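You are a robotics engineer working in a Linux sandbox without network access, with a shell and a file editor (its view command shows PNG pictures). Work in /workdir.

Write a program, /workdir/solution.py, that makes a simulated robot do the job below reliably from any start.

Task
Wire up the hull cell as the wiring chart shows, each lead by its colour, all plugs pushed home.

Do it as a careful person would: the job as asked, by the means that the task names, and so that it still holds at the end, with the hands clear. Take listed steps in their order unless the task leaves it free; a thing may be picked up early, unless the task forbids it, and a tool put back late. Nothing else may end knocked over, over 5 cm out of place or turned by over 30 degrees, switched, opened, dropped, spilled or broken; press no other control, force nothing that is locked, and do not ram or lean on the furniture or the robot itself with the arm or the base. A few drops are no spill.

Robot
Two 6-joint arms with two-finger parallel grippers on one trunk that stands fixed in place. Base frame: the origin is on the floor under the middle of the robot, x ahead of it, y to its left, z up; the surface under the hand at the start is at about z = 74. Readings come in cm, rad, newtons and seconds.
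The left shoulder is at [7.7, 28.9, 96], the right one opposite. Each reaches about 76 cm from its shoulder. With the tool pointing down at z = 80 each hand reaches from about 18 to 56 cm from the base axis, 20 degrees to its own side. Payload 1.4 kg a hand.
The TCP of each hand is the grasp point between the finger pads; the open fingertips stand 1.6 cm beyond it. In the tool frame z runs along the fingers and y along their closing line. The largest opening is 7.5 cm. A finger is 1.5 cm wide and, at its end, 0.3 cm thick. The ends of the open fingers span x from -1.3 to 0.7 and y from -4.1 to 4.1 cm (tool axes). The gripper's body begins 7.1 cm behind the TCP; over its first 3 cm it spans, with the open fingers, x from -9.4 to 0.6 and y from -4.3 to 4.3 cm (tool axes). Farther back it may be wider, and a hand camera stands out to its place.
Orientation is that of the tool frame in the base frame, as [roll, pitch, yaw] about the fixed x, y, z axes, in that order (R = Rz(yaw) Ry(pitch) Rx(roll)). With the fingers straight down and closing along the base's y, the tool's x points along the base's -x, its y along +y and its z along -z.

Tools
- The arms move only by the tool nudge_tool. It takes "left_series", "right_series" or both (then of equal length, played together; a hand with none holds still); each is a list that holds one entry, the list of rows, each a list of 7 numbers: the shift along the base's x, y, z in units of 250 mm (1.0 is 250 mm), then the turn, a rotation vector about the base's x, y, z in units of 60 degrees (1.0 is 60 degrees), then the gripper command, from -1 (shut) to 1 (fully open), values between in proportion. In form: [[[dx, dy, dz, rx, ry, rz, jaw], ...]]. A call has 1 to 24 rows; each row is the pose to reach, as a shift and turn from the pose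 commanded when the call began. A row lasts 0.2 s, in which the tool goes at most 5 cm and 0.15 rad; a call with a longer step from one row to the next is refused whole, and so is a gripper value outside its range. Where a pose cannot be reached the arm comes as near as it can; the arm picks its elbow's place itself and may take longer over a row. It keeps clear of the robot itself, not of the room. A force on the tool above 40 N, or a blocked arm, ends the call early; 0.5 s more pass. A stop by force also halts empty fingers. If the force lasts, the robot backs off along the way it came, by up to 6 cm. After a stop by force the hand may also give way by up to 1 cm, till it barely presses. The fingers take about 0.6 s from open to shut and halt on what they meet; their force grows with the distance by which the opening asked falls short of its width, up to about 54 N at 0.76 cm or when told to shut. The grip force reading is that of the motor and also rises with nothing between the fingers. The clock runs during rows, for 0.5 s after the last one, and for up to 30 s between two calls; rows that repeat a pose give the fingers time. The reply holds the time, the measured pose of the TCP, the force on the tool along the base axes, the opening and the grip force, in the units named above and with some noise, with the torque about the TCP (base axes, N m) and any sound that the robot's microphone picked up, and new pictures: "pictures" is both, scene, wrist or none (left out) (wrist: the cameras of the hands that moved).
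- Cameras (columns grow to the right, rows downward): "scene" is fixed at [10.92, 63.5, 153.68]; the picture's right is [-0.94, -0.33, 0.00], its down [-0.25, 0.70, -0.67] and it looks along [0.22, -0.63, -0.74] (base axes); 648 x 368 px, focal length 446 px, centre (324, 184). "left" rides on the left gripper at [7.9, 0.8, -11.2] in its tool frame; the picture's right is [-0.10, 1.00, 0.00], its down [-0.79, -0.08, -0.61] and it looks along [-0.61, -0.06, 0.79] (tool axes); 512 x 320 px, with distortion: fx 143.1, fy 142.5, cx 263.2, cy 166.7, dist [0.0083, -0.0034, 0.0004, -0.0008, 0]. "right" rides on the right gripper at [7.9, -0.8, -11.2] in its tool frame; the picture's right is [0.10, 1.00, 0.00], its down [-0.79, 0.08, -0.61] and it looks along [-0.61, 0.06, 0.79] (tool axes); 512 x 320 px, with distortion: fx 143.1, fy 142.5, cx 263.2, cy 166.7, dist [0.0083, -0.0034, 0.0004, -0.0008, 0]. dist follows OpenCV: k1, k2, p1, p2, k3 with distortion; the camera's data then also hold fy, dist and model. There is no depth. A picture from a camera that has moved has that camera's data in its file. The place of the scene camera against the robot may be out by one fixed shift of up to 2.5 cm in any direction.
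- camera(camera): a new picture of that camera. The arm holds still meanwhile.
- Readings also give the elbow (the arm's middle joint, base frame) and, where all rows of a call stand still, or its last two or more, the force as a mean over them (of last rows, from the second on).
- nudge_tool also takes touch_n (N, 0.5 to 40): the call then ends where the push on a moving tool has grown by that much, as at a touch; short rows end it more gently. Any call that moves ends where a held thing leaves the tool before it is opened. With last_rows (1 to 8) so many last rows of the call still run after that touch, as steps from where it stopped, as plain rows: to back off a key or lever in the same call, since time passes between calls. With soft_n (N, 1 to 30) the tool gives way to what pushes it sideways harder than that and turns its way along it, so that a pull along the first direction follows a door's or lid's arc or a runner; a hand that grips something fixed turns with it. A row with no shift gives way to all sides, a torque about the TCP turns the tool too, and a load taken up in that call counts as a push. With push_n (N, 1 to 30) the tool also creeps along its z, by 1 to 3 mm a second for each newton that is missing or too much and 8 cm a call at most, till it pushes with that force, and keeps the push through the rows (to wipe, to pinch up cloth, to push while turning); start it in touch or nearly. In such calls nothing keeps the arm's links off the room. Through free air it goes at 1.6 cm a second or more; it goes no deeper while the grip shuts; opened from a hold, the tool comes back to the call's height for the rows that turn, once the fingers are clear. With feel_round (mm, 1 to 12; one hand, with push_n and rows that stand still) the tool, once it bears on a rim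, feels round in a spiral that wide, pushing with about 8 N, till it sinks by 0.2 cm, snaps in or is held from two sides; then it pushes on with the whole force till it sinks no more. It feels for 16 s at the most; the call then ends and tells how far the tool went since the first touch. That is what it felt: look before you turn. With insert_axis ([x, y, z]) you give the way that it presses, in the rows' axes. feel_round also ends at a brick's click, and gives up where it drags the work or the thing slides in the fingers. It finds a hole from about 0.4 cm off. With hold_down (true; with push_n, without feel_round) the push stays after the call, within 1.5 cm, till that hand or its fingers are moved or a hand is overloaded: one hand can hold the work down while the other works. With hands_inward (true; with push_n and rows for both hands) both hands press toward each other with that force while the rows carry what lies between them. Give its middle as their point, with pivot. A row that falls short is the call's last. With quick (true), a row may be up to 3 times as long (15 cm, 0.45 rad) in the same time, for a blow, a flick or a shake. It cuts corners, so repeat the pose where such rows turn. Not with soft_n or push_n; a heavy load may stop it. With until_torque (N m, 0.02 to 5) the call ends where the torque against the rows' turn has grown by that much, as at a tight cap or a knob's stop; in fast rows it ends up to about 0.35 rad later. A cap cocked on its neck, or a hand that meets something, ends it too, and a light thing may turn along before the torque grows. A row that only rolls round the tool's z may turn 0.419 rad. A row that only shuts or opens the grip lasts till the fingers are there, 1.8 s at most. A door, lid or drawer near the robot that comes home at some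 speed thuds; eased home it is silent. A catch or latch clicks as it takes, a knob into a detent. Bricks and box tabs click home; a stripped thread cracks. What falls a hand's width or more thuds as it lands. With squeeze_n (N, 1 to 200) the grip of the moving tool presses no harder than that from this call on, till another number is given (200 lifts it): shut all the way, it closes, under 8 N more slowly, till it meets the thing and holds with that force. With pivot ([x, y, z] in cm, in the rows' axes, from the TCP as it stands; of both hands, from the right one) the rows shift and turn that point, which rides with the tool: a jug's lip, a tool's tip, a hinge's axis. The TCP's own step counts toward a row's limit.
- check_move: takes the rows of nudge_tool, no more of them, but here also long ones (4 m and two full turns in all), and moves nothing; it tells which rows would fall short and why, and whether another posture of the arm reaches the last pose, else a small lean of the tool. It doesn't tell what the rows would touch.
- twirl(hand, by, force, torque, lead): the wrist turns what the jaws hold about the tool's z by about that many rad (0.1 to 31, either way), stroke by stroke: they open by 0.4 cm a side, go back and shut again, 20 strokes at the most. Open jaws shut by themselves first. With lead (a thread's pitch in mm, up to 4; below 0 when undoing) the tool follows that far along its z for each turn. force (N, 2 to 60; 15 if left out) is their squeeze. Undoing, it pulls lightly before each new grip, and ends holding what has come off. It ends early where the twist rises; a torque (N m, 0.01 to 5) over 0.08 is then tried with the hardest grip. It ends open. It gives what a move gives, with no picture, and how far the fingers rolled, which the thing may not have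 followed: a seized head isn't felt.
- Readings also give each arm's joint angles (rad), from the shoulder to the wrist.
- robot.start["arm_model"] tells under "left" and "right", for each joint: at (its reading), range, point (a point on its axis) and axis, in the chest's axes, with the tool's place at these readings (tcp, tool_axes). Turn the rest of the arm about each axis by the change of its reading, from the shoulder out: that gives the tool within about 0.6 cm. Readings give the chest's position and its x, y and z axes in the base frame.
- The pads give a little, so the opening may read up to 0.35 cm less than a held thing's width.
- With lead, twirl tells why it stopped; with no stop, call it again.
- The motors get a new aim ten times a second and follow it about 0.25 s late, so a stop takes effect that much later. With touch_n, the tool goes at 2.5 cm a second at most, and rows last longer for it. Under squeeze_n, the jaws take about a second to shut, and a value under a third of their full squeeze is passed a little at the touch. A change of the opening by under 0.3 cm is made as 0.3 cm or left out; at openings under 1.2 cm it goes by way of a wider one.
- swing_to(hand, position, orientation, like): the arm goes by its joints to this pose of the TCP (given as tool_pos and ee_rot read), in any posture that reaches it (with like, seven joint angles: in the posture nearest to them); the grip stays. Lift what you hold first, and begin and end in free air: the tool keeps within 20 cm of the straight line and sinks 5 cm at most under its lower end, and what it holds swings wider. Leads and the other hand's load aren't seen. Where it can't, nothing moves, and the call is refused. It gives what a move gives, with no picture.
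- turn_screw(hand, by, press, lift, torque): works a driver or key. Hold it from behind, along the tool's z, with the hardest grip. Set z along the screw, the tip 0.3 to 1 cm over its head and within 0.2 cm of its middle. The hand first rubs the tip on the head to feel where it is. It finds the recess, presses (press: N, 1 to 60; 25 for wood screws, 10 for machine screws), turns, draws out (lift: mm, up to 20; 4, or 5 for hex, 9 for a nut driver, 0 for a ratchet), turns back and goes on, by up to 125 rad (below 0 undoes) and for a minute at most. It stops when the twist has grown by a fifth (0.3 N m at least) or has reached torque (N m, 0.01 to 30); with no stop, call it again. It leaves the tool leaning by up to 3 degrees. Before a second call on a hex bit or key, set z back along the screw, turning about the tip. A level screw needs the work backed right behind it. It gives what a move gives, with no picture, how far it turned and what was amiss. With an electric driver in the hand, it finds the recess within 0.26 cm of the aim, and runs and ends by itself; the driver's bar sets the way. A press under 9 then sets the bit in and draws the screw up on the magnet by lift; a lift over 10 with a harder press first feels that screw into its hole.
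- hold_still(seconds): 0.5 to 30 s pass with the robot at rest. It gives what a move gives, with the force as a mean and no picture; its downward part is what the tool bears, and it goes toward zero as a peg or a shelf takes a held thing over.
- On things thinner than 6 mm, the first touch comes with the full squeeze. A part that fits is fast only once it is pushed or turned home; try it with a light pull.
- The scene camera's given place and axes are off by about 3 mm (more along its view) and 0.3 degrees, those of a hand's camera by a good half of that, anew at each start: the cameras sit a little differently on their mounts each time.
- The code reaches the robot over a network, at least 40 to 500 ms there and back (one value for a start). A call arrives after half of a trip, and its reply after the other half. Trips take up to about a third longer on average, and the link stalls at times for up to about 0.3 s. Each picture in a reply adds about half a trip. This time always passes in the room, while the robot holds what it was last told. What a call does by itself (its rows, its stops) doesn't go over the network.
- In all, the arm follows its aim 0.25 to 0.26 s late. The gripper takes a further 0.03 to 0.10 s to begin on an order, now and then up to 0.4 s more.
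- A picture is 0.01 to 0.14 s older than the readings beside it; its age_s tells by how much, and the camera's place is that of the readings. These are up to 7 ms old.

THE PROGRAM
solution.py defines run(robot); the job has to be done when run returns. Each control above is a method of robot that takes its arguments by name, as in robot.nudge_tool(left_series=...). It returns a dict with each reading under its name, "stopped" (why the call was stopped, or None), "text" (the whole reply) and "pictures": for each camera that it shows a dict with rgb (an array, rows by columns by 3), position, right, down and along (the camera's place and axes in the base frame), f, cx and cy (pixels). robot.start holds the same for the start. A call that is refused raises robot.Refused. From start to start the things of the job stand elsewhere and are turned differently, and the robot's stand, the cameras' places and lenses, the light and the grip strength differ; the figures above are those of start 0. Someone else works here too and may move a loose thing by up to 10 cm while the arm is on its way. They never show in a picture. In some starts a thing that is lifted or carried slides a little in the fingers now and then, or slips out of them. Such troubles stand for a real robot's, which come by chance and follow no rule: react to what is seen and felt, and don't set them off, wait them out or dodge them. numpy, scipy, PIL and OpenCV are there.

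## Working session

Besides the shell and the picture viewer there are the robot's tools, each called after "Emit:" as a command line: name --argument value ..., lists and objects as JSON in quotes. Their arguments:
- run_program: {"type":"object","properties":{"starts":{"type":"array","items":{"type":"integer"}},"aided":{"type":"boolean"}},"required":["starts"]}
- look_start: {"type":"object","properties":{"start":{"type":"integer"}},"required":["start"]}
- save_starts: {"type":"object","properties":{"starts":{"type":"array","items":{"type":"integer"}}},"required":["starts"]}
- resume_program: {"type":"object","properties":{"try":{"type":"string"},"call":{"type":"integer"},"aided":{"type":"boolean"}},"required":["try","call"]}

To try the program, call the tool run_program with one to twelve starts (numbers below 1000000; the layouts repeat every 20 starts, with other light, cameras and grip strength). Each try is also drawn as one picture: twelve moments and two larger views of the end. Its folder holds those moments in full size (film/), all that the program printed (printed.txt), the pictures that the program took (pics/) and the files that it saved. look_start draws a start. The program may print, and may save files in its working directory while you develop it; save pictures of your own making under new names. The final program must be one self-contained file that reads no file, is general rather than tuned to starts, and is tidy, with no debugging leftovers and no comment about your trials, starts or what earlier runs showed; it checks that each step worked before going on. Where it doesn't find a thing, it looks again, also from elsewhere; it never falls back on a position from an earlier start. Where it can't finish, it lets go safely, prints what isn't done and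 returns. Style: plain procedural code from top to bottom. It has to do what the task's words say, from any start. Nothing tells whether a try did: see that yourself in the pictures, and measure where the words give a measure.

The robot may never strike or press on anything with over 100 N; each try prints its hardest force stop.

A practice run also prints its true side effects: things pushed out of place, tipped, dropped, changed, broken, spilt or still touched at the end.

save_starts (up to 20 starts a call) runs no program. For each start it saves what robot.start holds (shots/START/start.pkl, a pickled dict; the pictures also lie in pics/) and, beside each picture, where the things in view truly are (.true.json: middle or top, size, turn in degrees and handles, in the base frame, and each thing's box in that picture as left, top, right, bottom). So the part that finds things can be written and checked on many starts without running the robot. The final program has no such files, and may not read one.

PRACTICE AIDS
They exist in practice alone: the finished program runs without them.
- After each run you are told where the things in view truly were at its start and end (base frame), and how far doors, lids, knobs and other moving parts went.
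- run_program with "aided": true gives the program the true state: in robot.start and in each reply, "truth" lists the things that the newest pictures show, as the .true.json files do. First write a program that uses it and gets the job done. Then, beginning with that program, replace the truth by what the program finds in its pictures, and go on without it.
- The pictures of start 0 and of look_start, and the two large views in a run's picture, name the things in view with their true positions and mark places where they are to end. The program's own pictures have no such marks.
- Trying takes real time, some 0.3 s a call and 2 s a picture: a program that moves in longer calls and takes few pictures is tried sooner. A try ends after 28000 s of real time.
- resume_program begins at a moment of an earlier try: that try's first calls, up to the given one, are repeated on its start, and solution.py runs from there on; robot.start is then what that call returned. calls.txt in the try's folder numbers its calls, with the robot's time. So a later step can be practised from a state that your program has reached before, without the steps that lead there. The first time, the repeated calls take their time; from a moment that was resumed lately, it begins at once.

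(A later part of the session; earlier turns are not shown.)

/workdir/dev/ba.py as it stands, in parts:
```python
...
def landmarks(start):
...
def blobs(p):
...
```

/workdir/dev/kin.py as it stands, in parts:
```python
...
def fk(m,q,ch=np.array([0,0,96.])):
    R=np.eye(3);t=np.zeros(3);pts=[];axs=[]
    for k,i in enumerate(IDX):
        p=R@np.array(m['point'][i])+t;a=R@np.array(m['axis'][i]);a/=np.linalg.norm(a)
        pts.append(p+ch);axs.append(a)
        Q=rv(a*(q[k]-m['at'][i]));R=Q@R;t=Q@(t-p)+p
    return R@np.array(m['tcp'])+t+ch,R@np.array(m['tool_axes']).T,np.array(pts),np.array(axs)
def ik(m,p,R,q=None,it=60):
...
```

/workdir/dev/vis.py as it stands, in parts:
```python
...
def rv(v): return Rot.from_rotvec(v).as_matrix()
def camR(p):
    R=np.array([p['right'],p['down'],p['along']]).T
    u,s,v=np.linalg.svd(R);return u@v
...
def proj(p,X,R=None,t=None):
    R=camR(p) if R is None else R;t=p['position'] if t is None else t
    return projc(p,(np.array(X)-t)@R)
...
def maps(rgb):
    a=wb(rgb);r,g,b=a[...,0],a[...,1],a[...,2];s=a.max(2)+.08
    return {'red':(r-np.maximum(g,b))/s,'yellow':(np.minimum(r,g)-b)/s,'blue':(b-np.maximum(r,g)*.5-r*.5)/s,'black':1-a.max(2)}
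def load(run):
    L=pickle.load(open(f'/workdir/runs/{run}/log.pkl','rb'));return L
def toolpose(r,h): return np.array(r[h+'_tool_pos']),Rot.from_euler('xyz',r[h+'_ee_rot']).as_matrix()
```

Emit:
run_program --starts '[9]' --aided true

```text
start 9: the program ran to its end; ended at 56 s after 31 calls; force stops 0; side effects: none; picture: runs/007_start9/film.png
truly, at the start (base frame, cm): red lead middle [30.7, 1.0, 74.3]; red plug middle [33.7, 28.5, 74.7], turned 58.0 degrees; red plug middle [27.5, -26.5, 74.7], turned 91.0 degrees; yellow lead middle [35.2, -16.4, 74.3]; yellow plug middle [33.7, 3.2, 74.7], turned 128.0 degrees; yellow plug middle [37.0, -36.1, 74.7], turned 104.0 degrees; black lead middle [42.2, -5.2, 74.3]; black plug middle [41.4, 18.5, 74.7], turned 73.0 degrees; black plug middle [42.8, -28.9, 74.7], turned 85.0 degrees; blue lead middle [48.6, -10.0, 74.3]; blue plug middle [48.5, 13.7, 74.7], turned 94.0 degrees; blue plug middle [48.9, -33.7, 74.7], turned 93.0 degrees; hull cell middle [61.3, -8.7, 81.1], turned -89.0 degrees; rectifier middle [60.6, 12.5, 79.1], turned -89.0 degrees; ammeter middle [62.9, -28.5, 80.4], turned -105.0 degrees; green specimen middle [43.5, 36.0, 75.2], turned 58.0 degrees
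truly, at the end (base frame, cm): red lead middle [30.7, 1.0, 74.3]; red plug middle [33.7, 28.5, 74.7], turned 58.0 degrees; red plug middle [27.5, -26.5, 74.7], turned 91.0 degrees; yellow lead middle [35.2, -16.4, 74.3]; yellow plug middle [33.7, 3.2, 74.7], turned 128.0 degrees; yellow plug middle [37.0, -36.1, 74.7], turned 104.0 degrees; black lead middle [42.2, -5.2, 74.3]; black plug middle [41.4, 18.5, 74.7], turned 73.0 degrees; black plug middle [42.8, -28.9, 74.7], turned 85.0 degrees; blue lead middle [48.6, -10.0, 74.3]; blue plug middle [48.5, 13.7, 74.7], turned 94.0 degrees; blue plug middle [48.9, -33.7, 74.7], turned 93.0 degrees; green specimen middle [43.5, 36.0, 75.2], turned 58.0 degrees; black specimen middle [43.5, 42.0, 75.2], turned -90.0 degrees; green specimen middle [50.5, 36.0, 75.2], turned -53.0 degrees; red specimen middle [50.5, 42.0, 75.2], turned 95.0 degrees
```

```bash
cd /workdir; P=runs/007_start9/pics; ls $P | grep png | tr '\n' ' '; python3 - <<'EOF'
import cv2,numpy as np,glob
F=sorted(glob.glob('runs/007_start9/pics/*_left.png'))[1:9]
def g(f,f2):
    a=np.maximum(cv2.imread(f),cv2.imread(f2))[120:320,150:390];a=(255*(a/255.)**.6).astype(np.uint8)
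    a=cv2.resize(a,None,fx=3,fy=3,interpolation=cv2.INTER_CUBIC)
    for x in range(160,390,20):cv2.putText(a,str(x),((x-150)*3-10,10),0,.35,(0,0,255));cv2.line(a,((x-150)*3+1,12),((x-150)*3+1,18),(0,0,255))
    for y in range(140,320,20):cv2.putText(a,str(y),(8,(y-120)*3+4),0,.35,(0,0,255));cv2.line(a,(0,(y-120)*3+1),(6,(y-120)*3+1),(0,0,255))
    return a
cv2.imwrite('tmp/a.png',np.hstack([g(F[0],F[4]),g(F[2],F[6])]))
EOF
```

```text
000_left.png 000_right.png 000_scene.png 003_left.png 005_left.png 006_left.png 007_left.png 010_left.png 011_left.png 012_left.png 013_left.png 019_right.png 020_right.png 021_right.png 022_right.png 025_right.png 026_right.png 028_right.png 029_right.png 034_right.png 034_scene.png 035_left.png 036_right.png 036_scene.png 038_right.png 038_scene.png 
```

View /workdir/tmp/a.png

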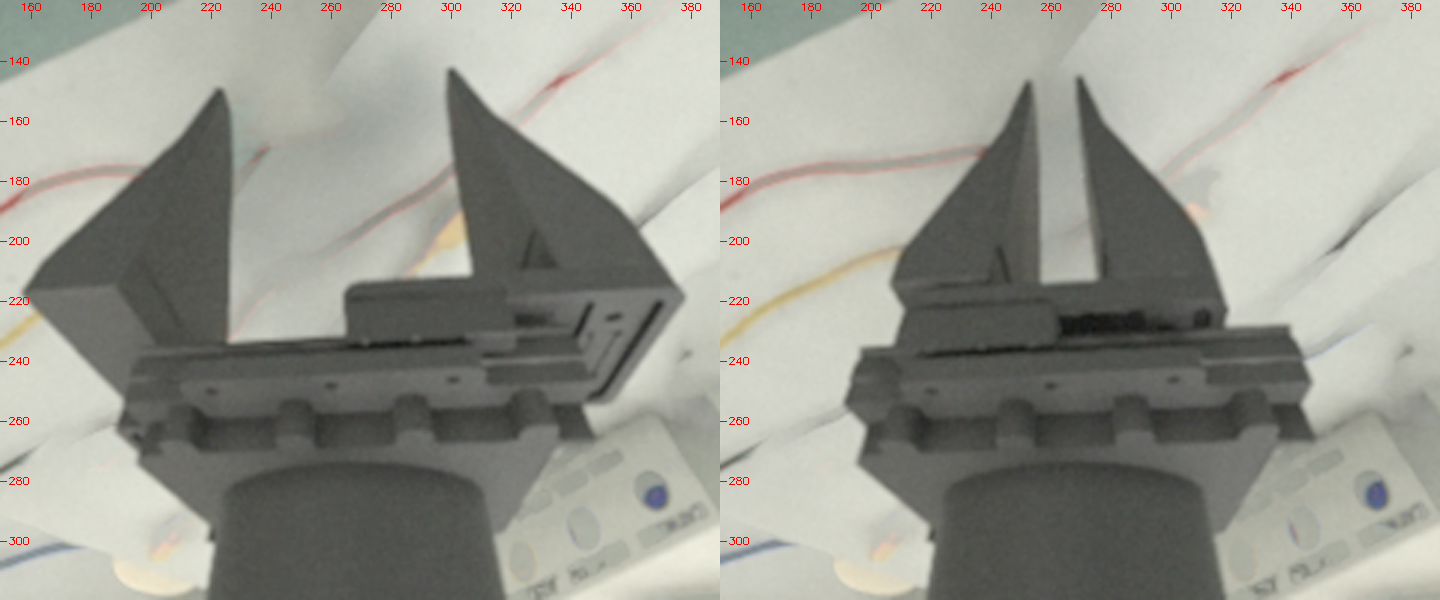

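```bash
cd /workdir; P=runs/007_start9/pics; python3 - <<'EOF'
import cv2,numpy as np
P='runs/007_start9/pics/'
def g(f,fl,s=1.5):
    a=cv2.imread(P+f);a=(255*(a/255.)**.7).astype(np.uint8)
    if fl:a=a[::-1,::-1]
    return cv2.resize(np.ascontiguousarray(a),(800,480),interpolation=cv2.INTER_CUBIC)
cv2.imwrite('tmp/a.png',np.vstack([np.hstack([g('034_right.png',1),g('034_scene.png',0)]),np.hstack([g('036_right.png',1),g('038_right.png',1)])]))
EOF
```

```text
(no output)
```

View /workdir/tmp/a.png

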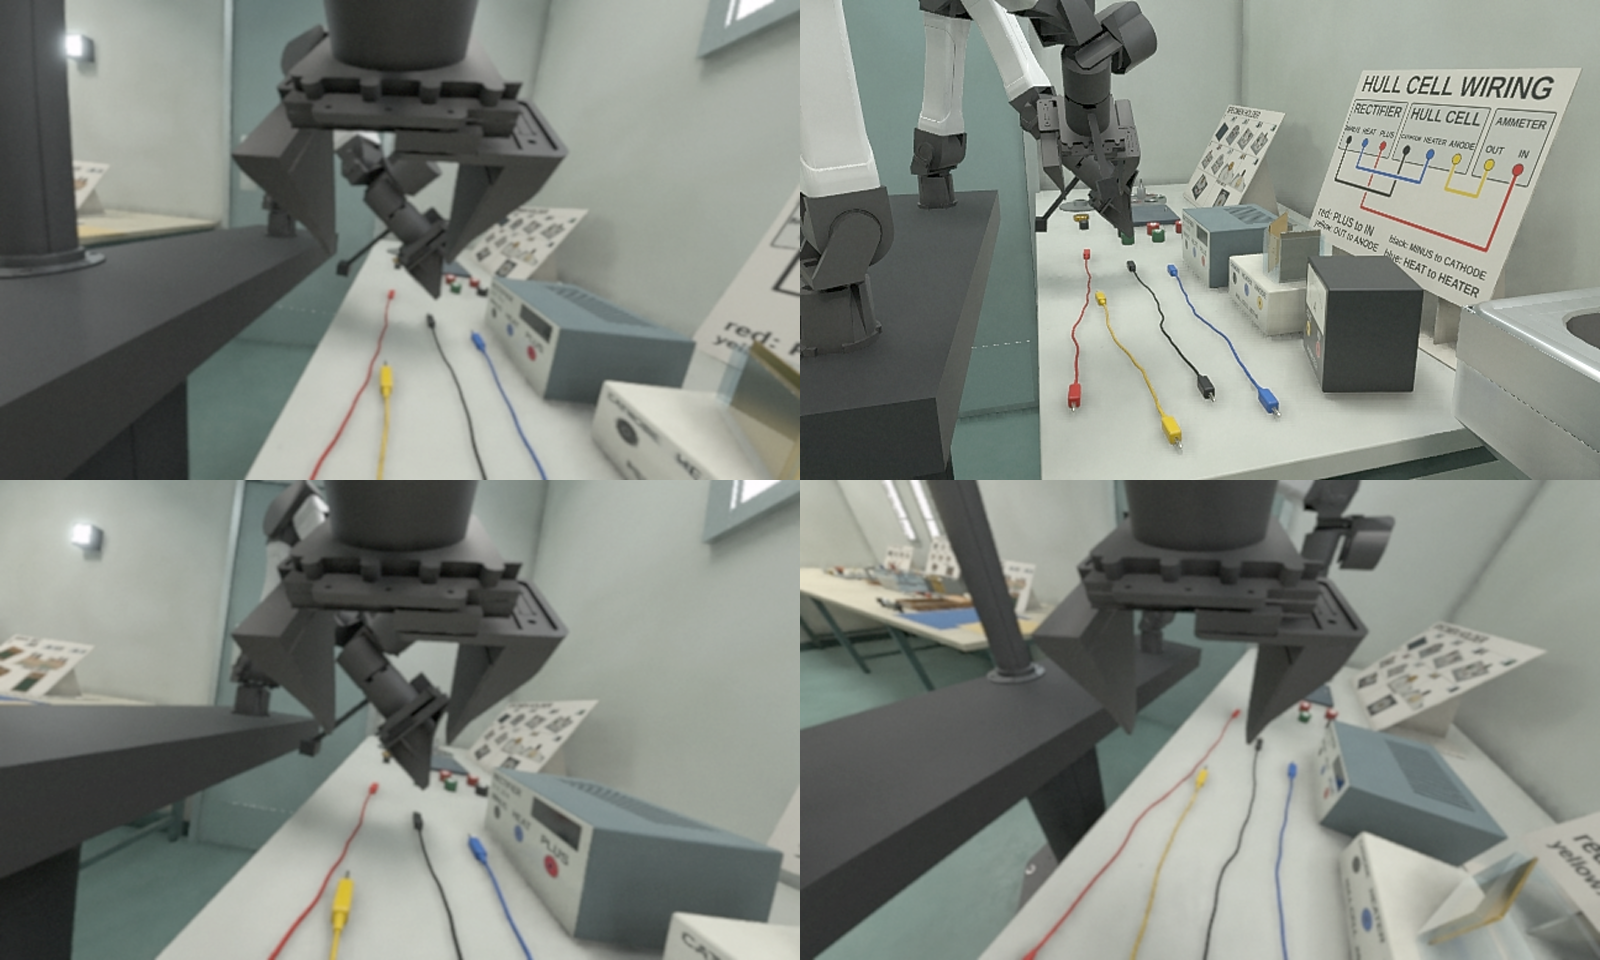

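```bash
cd /workdir/dev; cat > t4.py <<'EOF'
from vis import *
def sp(i):return pickle.load(open(f'../shots/{i}/start.pkl','rb'))['pictures']['scene']
def tri(obs):
    return least_squares(lambda X:np.concatenate([proj(sp(i),X)-uv for i,uv in obs]),[15,0,88.]).x
print('left front top',tri([(3,(402,262)),(9,(162,146.4)),(8,(330,312)),(1,(172,140))]))
print('right front top',tri([(9,(111.8,286)),(15,(218,300)),(6,(487,142)),(16,(430,140))]))
# fingers
L=load('007_start9')
for h in ('left','right'):
    rs=[r for t,r in L if r.get('pictures') and h in r['pictures'] and h+'_finger_gap' in r][1:9]
    print([r[h+'_finger_gap'] for r in rs])
    r=rs[0];p=r['pictures'][h];tp,TR=toolpose(r,h);R=TR.T@camR(p);t=TR.T@(p['position']-tp)
    print(h,R,t)
    if h=='left':
      for name,s,a,b in (('tipL',-1,(223,149),(252.7,146.3)),('kneeL',-1,(211,165),(244,163)),('outL',-1,(165,207),(209,205)),('baseL',-1,(157.5,216.5),(207,213)),('inL',-1,(225.5,232),(256.5,228)),
          ('tipR',1,(300,142),(269.5,145)),('kneeR',1,(312,157),(278,160.5)),('midR',1,(355,188),(309,195)),('baseR',1,(378,218),(319,224)),('inR',1,(307,211),(276,213))):
        f=lambda X:np.r_[proj(p,X+[0,s*rs[0][h+'_finger_gap']/2,0],R,t)-a,proj(p,X+[0,s*rs[2][h+'_finger_gap']/2,0],R,t)-b]
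        x=least_squares(f,[0,0,0.]);print(name,x.x,x.fun)
EOF
python3 t4.py
```

```text
left front top [17.17 42.22 86.65]
right front top [ 15.64 -42.81  86.34]
[7.49, 4.02, 1.4, 0.0, 7.49, 4.02, 1.4, 0.0]
left [[-0.1  -0.79 -0.61]
 [ 1.   -0.08 -0.06]
 [ 0.   -0.61  0.79]] [  7.89   0.78 -11.28]
tipL [ 0.84 -0.3   1.32] [-0.01 -0.08  0.01  0.08]
kneeL [ 0.48 -1.01 -0.87] [ 0.02  0.31 -0.02 -0.31]
outL [ 0.44 -2.89 -5.3 ] [ 0.03  0.42 -0.03 -0.41]
baseL [ 0.91 -2.54 -6.3 ] [-0.01 -0.24  0.01  0.23]
inL [-5.17 -0.46 -4.1 ] [-0.06 -1.2   0.06  1.18]
tipR [ 0.77 -0.01  1.48] [ 0.02  0.18 -0.02 -0.18]
kneeR [ 0.3   0.66 -0.64] [ 0.03  0.4  -0.03 -0.4 ]
midR [ 0.21  2.44 -4.66] [ 0.13  2.02 -0.13 -2.06]
baseR [ 0.51  2.36 -7.02] [ 0.08  1.51 -0.08 -1.54]
inR [-4.56  0.11 -2.84] [ 0.01  0.12 -0.01 -0.13]
[7.49, 4.02, 1.4, 0.0, 7.49, 4.02, 1.4, 0.0]
right [[ 0.1  -0.79 -0.61]
 [ 1.    0.07  0.06]
 [-0.   -0.61  0.79]] [  7.89  -0.75 -11.18]
```

```bash
cd /workdir/dev; cat > t5.py <<'EOF'
from ba import *
ims=[]
box=np.array([[x,y,z] for x in (-20,16.0) for y in (-42.5,42.5) for z in (80,86.5)])
import sys
for st in (3,9,15,8):
    p=pickle.load(open(f'../shots/{st}/start.pkl','rb'))['pictures']['scene']
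    L=landmarks(st);B=blobs(p);X=np.array([l[2] for l in L]);X[[l[1]=='s' for l in L],2]=78.3;U=proj(p,X)
    pr=[(i,b[2]) for i,l in enumerate(L) for b in B if b[0]==l[0] and b[1]==l[1] and np.linalg.norm(b[2]-U[i])<16]
    I=[i for i,_ in pr];O=np.array([o for _,o in pr])
    s=least_squares(lambda x:np.r_[(proj(p,X[I],rv(x[:3])@camR(p),p['position']+x[3:])-O).ravel(),x[:3]/.004,x[3:]/2],np.zeros(6),loss='soft_l1');x=s.x
    print(st,len(I),x,np.abs(s.fun).max())
    a=(255*(p['rgb'][...,::-1]/255.)**.6).astype(np.uint8);a=cv2.resize(a,None,fx=2.4,fy=2.4,interpolation=cv2.INTER_CUBIC)
    for i in range(8):
        for j in range(i):
            if (box[i]!=box[j]).sum()==1:
                for t in np.linspace(0,1,30):
                    u=(proj(p,box[i]*t+box[j]*(1-t),rv(x[:3])@camR(p),p['position']+x[3:])+.5)*2.4-.5
                    if np.abs(u).max()<3000:cv2.circle(a,tuple(np.round(u).astype(int).tolist()),1,(0,0,255),-1)
    ims.append(a[260:883,:700] if st in (9,15) else a[260:883,700:1400])
cv2.imwrite('../tmp/a.png',np.vstack([np.hstack(ims[:2]),np.hstack(ims[2:])]))
EOF
python3 t5.py
```

```text
3 6 [-0.    0.   -0.   -0.77  2.26  0.17] 1.1321644354541824
9 5 [ 0.   -0.    0.    2.05 -0.33 -0.22] 1.023310297386317
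15 5 [ 0.   -0.   -0.   -1.91  0.5  -0.39] 1.307301125485452
8 3 [-0.    0.   -0.   -2.26  1.02 -0.3 ] 1.1319392129399333
```

View /workdir/tmp/a.png

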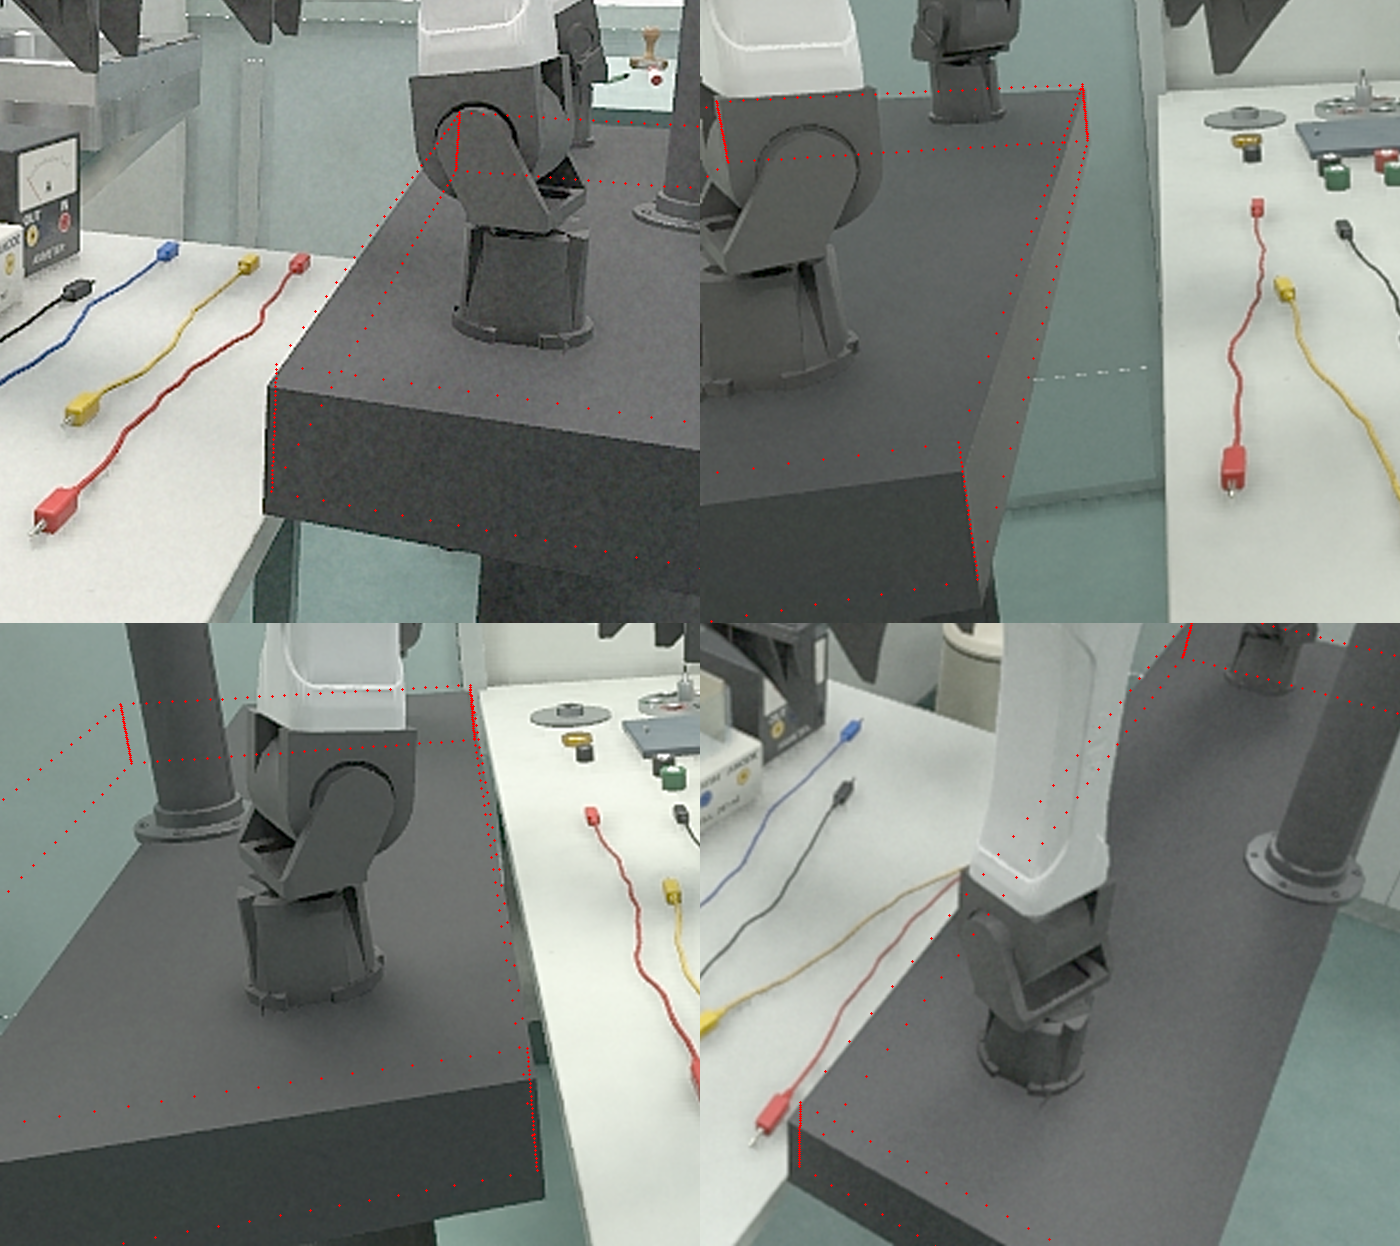

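```bash
cd /workdir/dev; cat > t6.py <<'EOF'
from vis import *
from kin import *
for st in (0,4):
    R=pickle.load(open(f'../runs/005_start{st}/rec.pkl','rb'));m=load(f'005_start{st}')[0][1]['arm_model']['left']
    E=[];T=[]
    for qc,q,t,p,RR,F,M in R:
        pp,_,pts,axs=fk(m,q);J=np.vstack([np.cross(axs,pp-pts).T/100,axs.T]);E.append(qc-q);T.append(J.T@np.r_[F,M])
    E=np.array(E);T=np.array(T)
    print(st,[ (round(np.polyfit(E[:,j],T[:,j],1)[0],1),round(np.corrcoef(E[:,j],T[:,j])[0,1],2)) for j in range(6)],T.min(0),T.max(0))
L=load('006_start0');m=L[0][1]['arm_model']['left']
for a in (5,25,45):
    rs=[r for t,r in L[a:a+15]];tp,TR=toolpose(rs[0],'left');n=-TR[:,0].copy();n[2]=0;n/=np.linalg.norm(n);q=np.delete(rs[0]['left_joint angles'],2);p0,R0,_,_=fk(m,q)
    print('---')
    for k,r in enumerate(rs):
        qc=ik(m,p0+n*.4*k,R0,q)[0];qq=np.delete(r['left_joint angles'],2);pp,_,pts,axs=fk(m,qq);J=np.vstack([np.cross(axs,pp-pts).T/100,axs.T])
        if k in(4,7,10,12,13,14):print(k,((qc-qq)*1000).round(0),-J.T@np.r_[r['left_ft_force'],r['left_moment']])
EOF
python3 t6.py
```

```text
0 [(np.float64(-41.6), np.float64(-0.57)), (np.float64(-63.8), np.float64(-0.89)), (np.float64(-54.5), np.float64(-0.46)), (np.float64(-19.9), np.float64(-0.44)), (np.float64(19.0), np.float64(0.78)), (np.float64(-6.0), np.float64(-0.35))] [-0.77 -1.22 -1.73 -0.86 -0.5  -0.18] [0.99 1.56 1.77 0.87 0.39 0.27]
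4 [(np.float64(-51.4), np.float64(-0.62)), (np.float64(-70.9), np.float64(-0.91)), (np.float64(-104.0), np.float64(-0.71)), (np.float64(-29.6), np.float64(-0.35)), (np.float64(20.6), np.float64(0.74)), (np.float64(-10.0), np.float64(-0.56))] [-0.71 -1.55 -1.73 -0.83 -0.5  -0.24] [0.97 1.63 2.38 1.12 0.41 0.21]
---
4 [-0.  1.  3.  3. -2.  3.] [-0.19  0.26 -0.53 -0.22 -0.01 -0.06]
7 [ 1.  3. -1.  7.  0.  1.] [-0.07 -0.2  -1.3  -0.57 -0.07  0.  ]
10 [ -6.   0.  -3. -22.   3.   2.] [-0.36  0.11 -1.66 -0.79 -0.02 -0.02]
12 [-10.   5. -12. -49.   6.   0.] [-0.74 -0.01 -2.31 -1.21  0.12 -0.01]
13 [-14.  12. -21. -53.   3.   1.] [-1.18  1.32 -3.16 -1.13  0.14 -0.12]
14 [-108.  177. -305.   85.  -62.  -74.] [ 0.16 -0.22  1.38  0.6   0.09  0.08]
---
4 [-0. -2.  5. -4.  0.  2.] [ 0.41 -0.71 -1.8  -0.97 -0.25  0.07]
7 [ -5.  -3.  -1. -30.  12.   1.] [ 0.11  0.01 -1.55 -0.93 -0.3   0.06]
10 [-19.  10.  -0. -88.  11.   2.] [-0.99  0.63 -2.59 -1.83 -0.16  0.1 ]
12 [-346. -153.  332. -188.  -60.  -86.] [ 0.47  0.02 -0.17 -0.15 -0.13  0.01]
13 [-352. -175.  331. -202.  -49.  -81.] [ 0.78 -0.41 -1.7  -1.19 -0.42  0.17]
14 [-355. -174.  337. -204.  -52.  -82.] [ 0.28 -0.21 -1.44 -1.03 -0.31  0.13]
---
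4 [ -6.  12.  -8. -30.  -3.  -4.] [ 0.3   0.09 -2.19 -1.73 -0.51  0.12]
7 [-19.  22.  -3. -89.  -2.  -5.] [-1.59  2.01 -0.67 -1.1  -0.22 -0.02]
```

```bash
mkdir -p /workdir/parts; cd /workdir/parts; cat > a_head.py <<'EOF'
"""Wire up the Hull cell: put both plugs of each lead into the sockets that the chart names.

Lengths are in cm, angles in rad, poses are 4 x 4 matrices in the base frame. A plug's frame has its
origin in the middle of the body and x along the pin. A device's frame has its origin on the table
under the middle of the front panel and x pointing into the device.
"""
import itertools

import cv2
import numpy as np
from scipy import ndimage
from scipy.optimize import least_squares
from scipy.spatial.transform import Rotation

DEG = np.pi / 180
HANDS = ("left", "right")
SIDE = {"left": 1, "right": -1}
OTHER = {"left": "right", "right": "left"}
TABLE = 74.0

# The wiring chart, left socket first. Each socket is ringed in the colour of its lead.
CHART = {"black": ("MINUS", "CATHODE"), "blue": ("HEAT", "HEATER"),
         "yellow": ("ANODE", "OUT"), "red": ("PLUS", "IN")}
LEAD_LENGTH = {"black": 42.0, "blue": 42.0, "yellow": 34.0, "red": 50.0}
# Depth, width and height of each device.
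DEVICES = {"rectifier": (16.0, 18.0, 10.3), "hull cell": (12.0, 17.0, 14.2), "ammeter": (11.0, 12.5, 12.8)}
# Device, ring colour and distance to the left of the panel's middle.
SOCKETS = {"MINUS": ("rectifier", "black", 5.5), "HEAT": ("rectifier", "blue", 0.0),
           "PLUS": ("rectifier", "red", -5.5), "CATHODE": ("hull cell", "black", 5.5),
           "HEATER": ("hull cell", "blue", 0.0), "ANODE": ("hull cell", "yellow", -5.5),
           "OUT": ("ammeter", "yellow", 3.0), "IN": ("ammeter", "red", -3.0)}
SOCKET_HEIGHT = 4.3
RING_RADIUS = 1.0
BODY = 1.5      # half the length of a plug's body
HALF = 0.7      # half its width
PIN = 1.6       # length of the pin
SLEEVE = 1.2    # length of the sleeve round the cord

JOINTS = [0, 1, 3, 4, 5, 6]
FRICTION = np.array([0.006, 0.014, 0.006, 0.009, 0.012, 0.006])    # how far each joint trails its aim
STIFFNESS = np.array([80.0, 80.0, 80.0, 12.0, 12.0, 12.0])         # N m per rad
BACKLASH = np.array([0.1, 0.15, 0.15, 0.3, 0.4, 0.4]) * DEG        # play that the readings don't show


# ---------------------------------------------------------------- geometry

def turn(vector):
    return cv2.Rodrigues(np.asarray(vector, float))[0]


def turn_vector(rotation):
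    return cv2.Rodrigues(np.ascontiguousarray(rotation))[0].ravel()


def pose(position=(0, 0, 0), rotation=np.eye(3)):
    matrix = np.eye(4)
    matrix[:3, :3], matrix[:3, 3] = rotation, position
    return matrix


def flat_pose(x, y, z, yaw):
    return pose((x, y, z), turn((0, 0, yaw)))


def inverse(frame):
    return pose(-frame[:3, 3] @ frame[:3, :3], frame[:3, :3].T)


def carry(frame, points):
    return np.asarray(points, float) @ frame[:3, :3].T + frame[:3, 3]


def shifted(frame, shift):
    return pose(frame[:3, 3] + shift, frame[:3, :3])


def difference(goal, frame):
    """Shift and rotation vector that take frame to goal."""
    return np.r_[goal[:3, 3] - frame[:3, 3], turn_vector(goal[:3, :3] @ frame[:3, :3].T)]


def between(frame, goal, share):
    step = difference(goal, frame) * share
    return pose(frame[:3, 3] + step[:3], turn(step[3:]) @ frame[:3, :3])


def heading(frame):
    return np.arctan2(frame[1, 0], frame[0, 0])


def wrapped(angle):
    return (angle + np.pi) % (2 * np.pi) - np.pi


def hand_pose(position, yaw=0.0, tilt=0.0, lean=0.0):
    """Fingers down, tilted forward, leant about the forward line, then turned by yaw."""
    return pose(position, turn((0, 0, yaw)) @ turn((lean, 0, 0)) @ turn((0, -tilt, 0)) @ np.diag([-1.0, 1, -1]))


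def box_distance(points, box):
    """Signed distance of points from a box given as (frame, low corner, high corner)."""
    frame, low, high = box
    local = carry(inverse(frame), points)
    out = np.maximum(np.subtract(low, local), np.subtract(local, high))
    return np.linalg.norm(np.maximum(out, 0), axis=-1) + np.minimum(out.max(-1), 0)


def box_hides(eye, points, box):
    """Which points lie behind the box when seen from eye."""
    frame, low, high = box
    start = carry(inverse(frame), eye)
    ray = carry(inverse(frame), points) - start + 1e-9
    a, b = (low - start) / ray, (high - start) / ray
    enter, leave = np.minimum(a, b).max(-1), np.maximum(a, b).min(-1)
    return (enter < leave) & (enter < 1) & (leave > 0)


# ---------------------------------------------------------------- arm model

def forward(arm, joints):
    """Tool pose, and a point on and the direction of each joint's axis."""
    rotation, shift = np.eye(3), np.zeros(3)
    points, axes = np.empty((6, 3)), np.empty((6, 3))
    for j in range(6):
        points[j], axes[j] = rotation @ arm["points"][j] + shift, rotation @ arm["axes"][j]
        step = turn(axes[j] * (joints[j] - arm["at"][j]))
        rotation, shift = step @ rotation, step @ (shift - points[j]) + points[j]
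    return pose(shift, rotation) @ arm["tool"], points, axes


def jacobian(arm, joints):
    tool, points, axes = forward(arm, joints)
    return tool, np.vstack([np.cross(axes, tool[:3, 3] - points).T, axes.T])


def solve(arm, goal, joints, margin=0.0):
    """Joint angles that put the tool at goal and keep margin from the limits, or None."""
    weight = np.array([0.05, 0.05, 0.05, 1, 1, 1])
    for _ in range(40):
        tool, slope = jacobian(arm, joints)
        error, slope = difference(goal, tool) * weight, slope * weight[:, None]
        if np.abs(error).max() < 1e-4:
            return joints
        step = np.linalg.solve(slope.T @ slope + 3e-4 * np.eye(6), slope.T @ error)
        new = np.clip(joints + step * min(1, 0.5 / np.abs(step).max()), arm["low"] + margin, arm["high"] - margin)
        if np.abs(new - joints).max() < 0.02 * min(np.abs(error).max(), 0.1):
            return None
        joints = new
    return None


def read_pose(reply, hand):
    return pose(reply[hand + "_tool_pos"], Rotation.from_euler("xyz", reply[hand + "_ee_rot"]).as_matrix())


def new_arm(start, hand):
    model = start["arm_model"][hand]
    chest = pose(start["chest position"], np.array(start["chest axes"]).T)
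    axes = np.array(model["axis"])[JOINTS] @ chest[:3, :3].T
    low, high = np.array(model["range"])[JOINTS].T
    tool_axes = Rotation.from_matrix(np.array(model["tool_axes"]).T).as_matrix()
    picture = start["pictures"][hand]
    camera_axes = np.array([picture["right"], picture["down"], picture["along"]]).T
    camera = pose(picture["position"], Rotation.from_matrix(camera_axes).as_matrix())
    return {"at": np.array(model["at"])[JOINTS], "low": low, "high": high,
            "points": carry(chest, np.array(model["point"])[JOINTS]),
            "axes": axes / np.linalg.norm(axes, axis=1, keepdims=True),
            "tool": chest @ pose(model["tcp"], tool_axes),
            "mount": inverse(read_pose(start, hand)) @ camera,
            "ahead": np.zeros(6), "slack": np.zeros(6), "opening": start[hand + "_finger_gap"], "held": None}


def new_job(robot):
    """All that is known. The state holds each arm's six joint offsets and each device's x, y and yaw."""
    spread = np.tile(np.array([1, 2, 2, 3, 2, 4]) * DEG, 2)
    job = {"robot": robot, "arms": {hand: new_arm(robot.start, hand) for hand in HANDS},
           "state": np.zeros(21), "covariance": np.diag(np.r_[spread, np.tile([30, 30, 1], 3)] ** 2),
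           "found": set(), "plugged": {}, "loose": []}
    take_in(job, robot.start)
    return job


def take_in(job, reply):
    """Store a reply; the joint angles are refined by the tool's pose, which is read more finely."""
    job["reply"] = reply
    for hand, arm in job["arms"].items():
        joints = np.array(reply[hand + "_joint angles"])[JOINTS]
        tool, slope = jacobian(arm, joints)
        weight = np.array([0.3, 0.3, 0.3, 1, 1, 1])
        slope, error = slope * weight[:, None], difference(read_pose(reply, hand), tool) * weight
        arm["joints"] = joints + np.linalg.solve(slope.T @ slope + 0.1 * np.eye(6), slope.T @ error)
        arm["gap"] = reply[hand + "_finger_gap"]


def arm_part(hand):
    return slice(6 * HANDS.index(hand), 6 * HANDS.index(hand) + 6)


def device_part(device):
    return slice(12 + 3 * list(DEVICES).index(device), 15 + 3 * list(DEVICES).index(device))


def true_joints(job, hand):
    arm = job["arms"][hand]
    return arm["joints"] + job["state"][arm_part(hand)] + arm["slack"]


def tool_pose(job, hand):
    return forward(job["arms"][hand], true_joints(job, hand))[0]


def device_pose(state, device):
    x, y, yaw = state[device_part(device)]
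    return flat_pose(x, y, TABLE, yaw)


def socket_pose(state, socket):
    device, _, offset = SOCKETS[socket]
    return device_pose(state, device) @ pose((0, offset, SOCKET_HEIGHT))


def sockets_of(device):
    return [socket for socket in SOCKETS if SOCKETS[socket][0] == device]

EOF
cat > b_shapes.py <<'EOF'

# ---------------------------------------------------------------- shapes

def circle(x, radius, count=16):
    angles = np.arange(count) * 2 * np.pi / count
    return np.c_[np.full(count, x), radius * np.cos(angles), radius * np.sin(angles)]


def plug_shape():
    """The corners of a plug's two convex parts: the body with its rounded edges, and the sleeve."""
    signs = np.array(list(itertools.product((-1, 1), repeat=3)))
    body = np.vstack([signs * (np.array([BODY, HALF, HALF]) - 0.09 * (1 - row)) for row in np.eye(3)])
    return [body, np.vstack([circle(-BODY, 0.45), circle(-BODY - SLEEVE, 0.3)])]


def finger_shape(gap):
    """The corners of the convex parts of the fingers in the tool frame: both tips, then both roots."""
    tip = [(0.7, 0.0, 1.6), (0.7, 0.25, 1.6), (-1.3, 0.1, 1.6), (0.45, 0.85, -0.75), (-3.2, 0.2, -0.75)]
    root = [(0.45, 0.85, -0.75), (-3.2, 0.2, -0.75), (0.45, 2.8, -5.0), (0.7, 2.6, -7.0), (-9.4, 0.2, -4.8)]
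    return [(np.array(part) + (0, gap / 2, 0)) * (1, side, 1) for part in (tip, root) for side in (1, -1)]

EOF
cat > c_vision.py <<'EOF'

# ---------------------------------------------------------------- pictures

def new_view(job, hand, picture):
    """A hand camera's picture with its pose and colour maps.

    "tone" is near 1 on a lead's colour whatever the shade; "level" mixes linearly and serves for edges.
    """
    rgb = picture["rgb"].astype(np.float32)
    grey = rgb.mean(2)
    low, high = np.percentile(grey, (55, 95))
    red, green, blue = np.moveaxis(rgb / np.median(rgb[(grey >= low) & (grey <= high)], axis=0), 2, 0)
    top = np.maximum(np.maximum(red, green), blue)
    level = {"red": red - np.maximum(green, blue), "yellow": np.minimum(red, green) - blue,
             "blue": blue - 0.75 * red - 0.25 * green, "black": 1 - (red + green + blue) / 3}
    tone = {colour: np.clip((level[colour] / (top + 0.08) - floor) / 0.25, 0, 1)
            for colour, floor in (("red", 0.22), ("yellow", 0.2), ("blue", 0.2))}
    tone["black"] = np.clip((0.62 - top) / 0.2, 0, 1) * (1 - np.max(list(tone.values()), axis=0))
    arm, tool = job["arms"][hand], tool_pose(job, hand)
    return {"hand": hand, "lens": picture, "tone": tone, "level": level, "bright": top, "gap": arm["gap"],
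            "tool": tool, "camera": tool @ arm["mount"]}


def project(lens, camera, points):
    local = (points - camera[:3, 3]) @ camera[:3, :3]
    depth = np.maximum(local[..., 2], 1e-2)
    a, b = local[..., 0] / depth, local[..., 1] / depth
    k1, k2, p1, p2, k3 = lens["dist"]
    r2 = np.minimum(a * a + b * b, 6)
    scale = 1 + r2 * (k1 + r2 * (k2 + r2 * k3))
    return np.stack([lens["cx"] + lens["f"] * (a * scale + 2 * p1 * a * b + p2 * (r2 + 2 * a * a)),
                     lens["cy"] + lens["fy"] * (b * scale + 2 * p2 * a * b + p1 * (r2 + 2 * b * b))], -1)


def pixels_of(view, points):
    return project(view["lens"], view["camera"], points)


def rays_of(view, pixels):
    """Base frame directions through pixels, scaled to unit depth."""
    lens = view["lens"]
    matrix = np.array([[lens["f"], 0, lens["cx"]], [0, lens["fy"], lens["cy"]], [0, 0, 1]])
    plain = cv2.undistortPoints(np.asarray(pixels, float)[:, None], matrix, np.asarray(lens["dist"], float))[:, 0]
    return np.c_[plain, np.ones(len(plain))] @ view["camera"][:3, :3].T


def sample(image, pixels, beyond=0.0):
    return ndimage.map_coordinates(image, [pixels[..., 1], pixels[..., 0]], order=1, cval=beyond)


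def outline(pixels):
    return pixels[cv2.convexHull(pixels.astype(np.float32), returnPoints=False).ravel()]


def outlines(view, frame, parts):
    return [outline(pixels_of(view, carry(frame, part))) for part in parts]


def sides(polygon):
    """Each side's length and outward normal."""
    side = np.roll(polygon, -1, 0) - polygon
    length = np.hypot(*side.T) + 1e-9
    return length, np.c_[side[:, 1], -side[:, 0]] / length[:, None]


def outside(polygons, pixels):
    """How far pixels lie outside a union of convex polygons (below 0: inside)."""
    distance = np.full(pixels.shape[:-1], 1e3)
    for polygon in polygons:
        normals = sides(polygon)[1]
        distance = np.minimum(distance, (pixels @ normals.T - (polygon * normals).sum(1)).max(-1))
    return distance


def rim(polygons):
    """Points about a pixel apart round the union of polygons, with their outward normals."""
    points, normals = [], []
    for polygon in polygons:
        length, normal = sides(polygon)
        ends = np.cumsum(length)
        spots = np.linspace(0, ends[-1], int(np.clip(ends[-1], 16, 200)), endpoint=False)
        side = np.searchsorted(ends, spots)
        back = (ends[side] - spots) / length[side]
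        points.append(polygon[side] * back[:, None] + np.roll(polygon, -1, 0)[side] * (1 - back[:, None]))
        normals.append(normal[side])
    points, normals = np.vstack(points), np.vstack(normals)
    free = outside(polygons, points + normals) > 0.3
    return points[free], normals[free]


def edges_near(view, colour, polygons, covers, reach):
    """Where the colour ends, within reach of the polygons' rim and clear of the covers."""
    points, normals = rim(polygons)
    steps = np.arange(-reach - 1, reach + 1.01, 0.5)
    profile = sample(view["level"][colour], points[:, None] + normals[:, None] * steps[:, None], np.nan)
    fall = np.nan_to_num(profile[:, :-2] - profile[:, 2:])
    best = fall[:, 1:-1].argmax(1) + 1
    before, peak, after = (fall[np.arange(len(fall)), best + k] for k in (-1, 0, 1))
    offset = steps[best + 1] + 0.25 * (after - before) / np.maximum(2 * peak - before - after, 1e-6)
    edges = points + normals * offset[:, None]
    good = (peak >= np.maximum(before, after)) & (peak > 0.035)
    good &= sample(view["tone"][colour], edges - 1.5 * normals) > 0.3
    good &= sample(view["tone"][colour], edges + 2 * normals, 1.0) < 0.6
    return edges[good & (np.minimum(outside(covers, edges), outside(covers, edges + 1.5 * normals)) > 1)]


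def fit_outline(view, colour, shape, guess, spread, covers, reaches=(2.5, 1.5, 1.5)):
    """Fit the numbers that shape() turns into polygons to the colour's edges.

    Returns the numbers, their covariance and how many edge points agree, or None.
    """
    guess, spread = np.r_[guess, 0.0], np.r_[spread, 0.15]
    change = np.zeros(len(guess))

    def misfit(change):
        numbers = guess + change * spread
        error = (outside(shape(numbers[:-1]), edges) - numbers[-1]) / 0.4
        return np.r_[error / (1 + error ** 2) ** 0.35, change]

    for reach in reaches:
        edges = edges_near(view, colour, shape((guess + change * spread)[:-1]), covers, reach)
        if len(edges) < 6:
            return None
        result = least_squares(misfit, change, method="lm", xtol=1e-3, ftol=1e-3, max_nfev=100)
        change = result.x
    covariance = np.linalg.inv(result.jac.T @ result.jac) * np.outer(spread, spread)
    agree = int((np.abs(result.fun[:len(edges)]) < 1.1).sum())
    return (guess + change * spread)[:-1], covariance[:-1, :-1], agree

EOF
cd ../dev; cat > lib.py <<'EOF'
import glob,pickle,sys,types,numpy as np,cv2
np.set_printoptions(precision=2,suppress=True,linewidth=200)
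src=''.join(open(f).read() for f in sorted(glob.glob('/workdir/parts/[a-y]_*.py')))
def note(*a):pass
exec(compile(src,'parts','exec'),globals())
def load(run): return pickle.load(open(glob.glob(f'/workdir/runs/{run}*/log.pkl')[0],'rb'))
def job_of(start): return new_job(types.SimpleNamespace(start=start))
def shot(i): return pickle.load(open(f'/workdir/shots/{i}/start.pkl','rb'))
def draw(view,polys,pts=(),box=None,s=5,size=50,gamma=.8):
    P=np.vstack(polys) if len(polys) else None
    if box is None:c=P.mean(0).astype(int);box=(c[0]-size,c[1]-size*3//4,c[0]+size,c[1]+size*3//4)
    x0,y0,x1,y1=box
    a=cv2.copyMakeBorder(view['lens']['rgb'][...,::-1].copy(),200,200,200,200,0)[y0+200:y1+200,x0+200:x1+200]
    a=cv2.resize((255*(a/255.)**gamma).astype(np.uint8),None,fx=s,fy=s,interpolation=cv2.INTER_CUBIC)
    for p in polys:cv2.polylines(a,[np.round(((p-[x0,y0]+.5)*s-.5)*8).astype(np.int32)],True,(0,255,0),1,cv2.LINE_AA,3)
    for p in pts:cv2.circle(a,tuple(np.round((p-[x0,y0]+.5)*s-.5).astype(int).tolist()),1,(255,0,255),-1)
    return np.ascontiguousarray(a[::-1,::-1])
def label(a,t):cv2.putText(a,t,(3,13),0,.45,(255,0,255),1);return a
def sheet(ims,cols,f='/workdir/tmp/a.png'):
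    ims=list(ims)
    while len(ims)%cols:ims.append(ims[0]*0)
    cv2.imwrite(f,np.vstack([np.hstack(ims[i:i+cols]) for i in range(0,len(ims),cols)]))
EOF
cat > t7.py <<'EOF'
from lib import *
L=load('007');job=job_of(L[0][1]);ims=[]
for h in HANDS:
    rs=[r for t,r in L if r.get('pictures') and h in r['pictures'] and h+'_finger_gap' in r][1:9]
    for r in (rs[0],rs[6]):
        take_in(job,r);v=new_view(job,h,r['pictures'][h]);P=outlines(v,v['tool'],finger_shape(v['gap']))
        ims.append(draw(v,P,edges_near(v,'black',P[:2],P[2:],2.5),box=(195,130,335,220),s=5))
sheet(ims,2)
EOF
python3 t7.py
```

```text
(no output)
```

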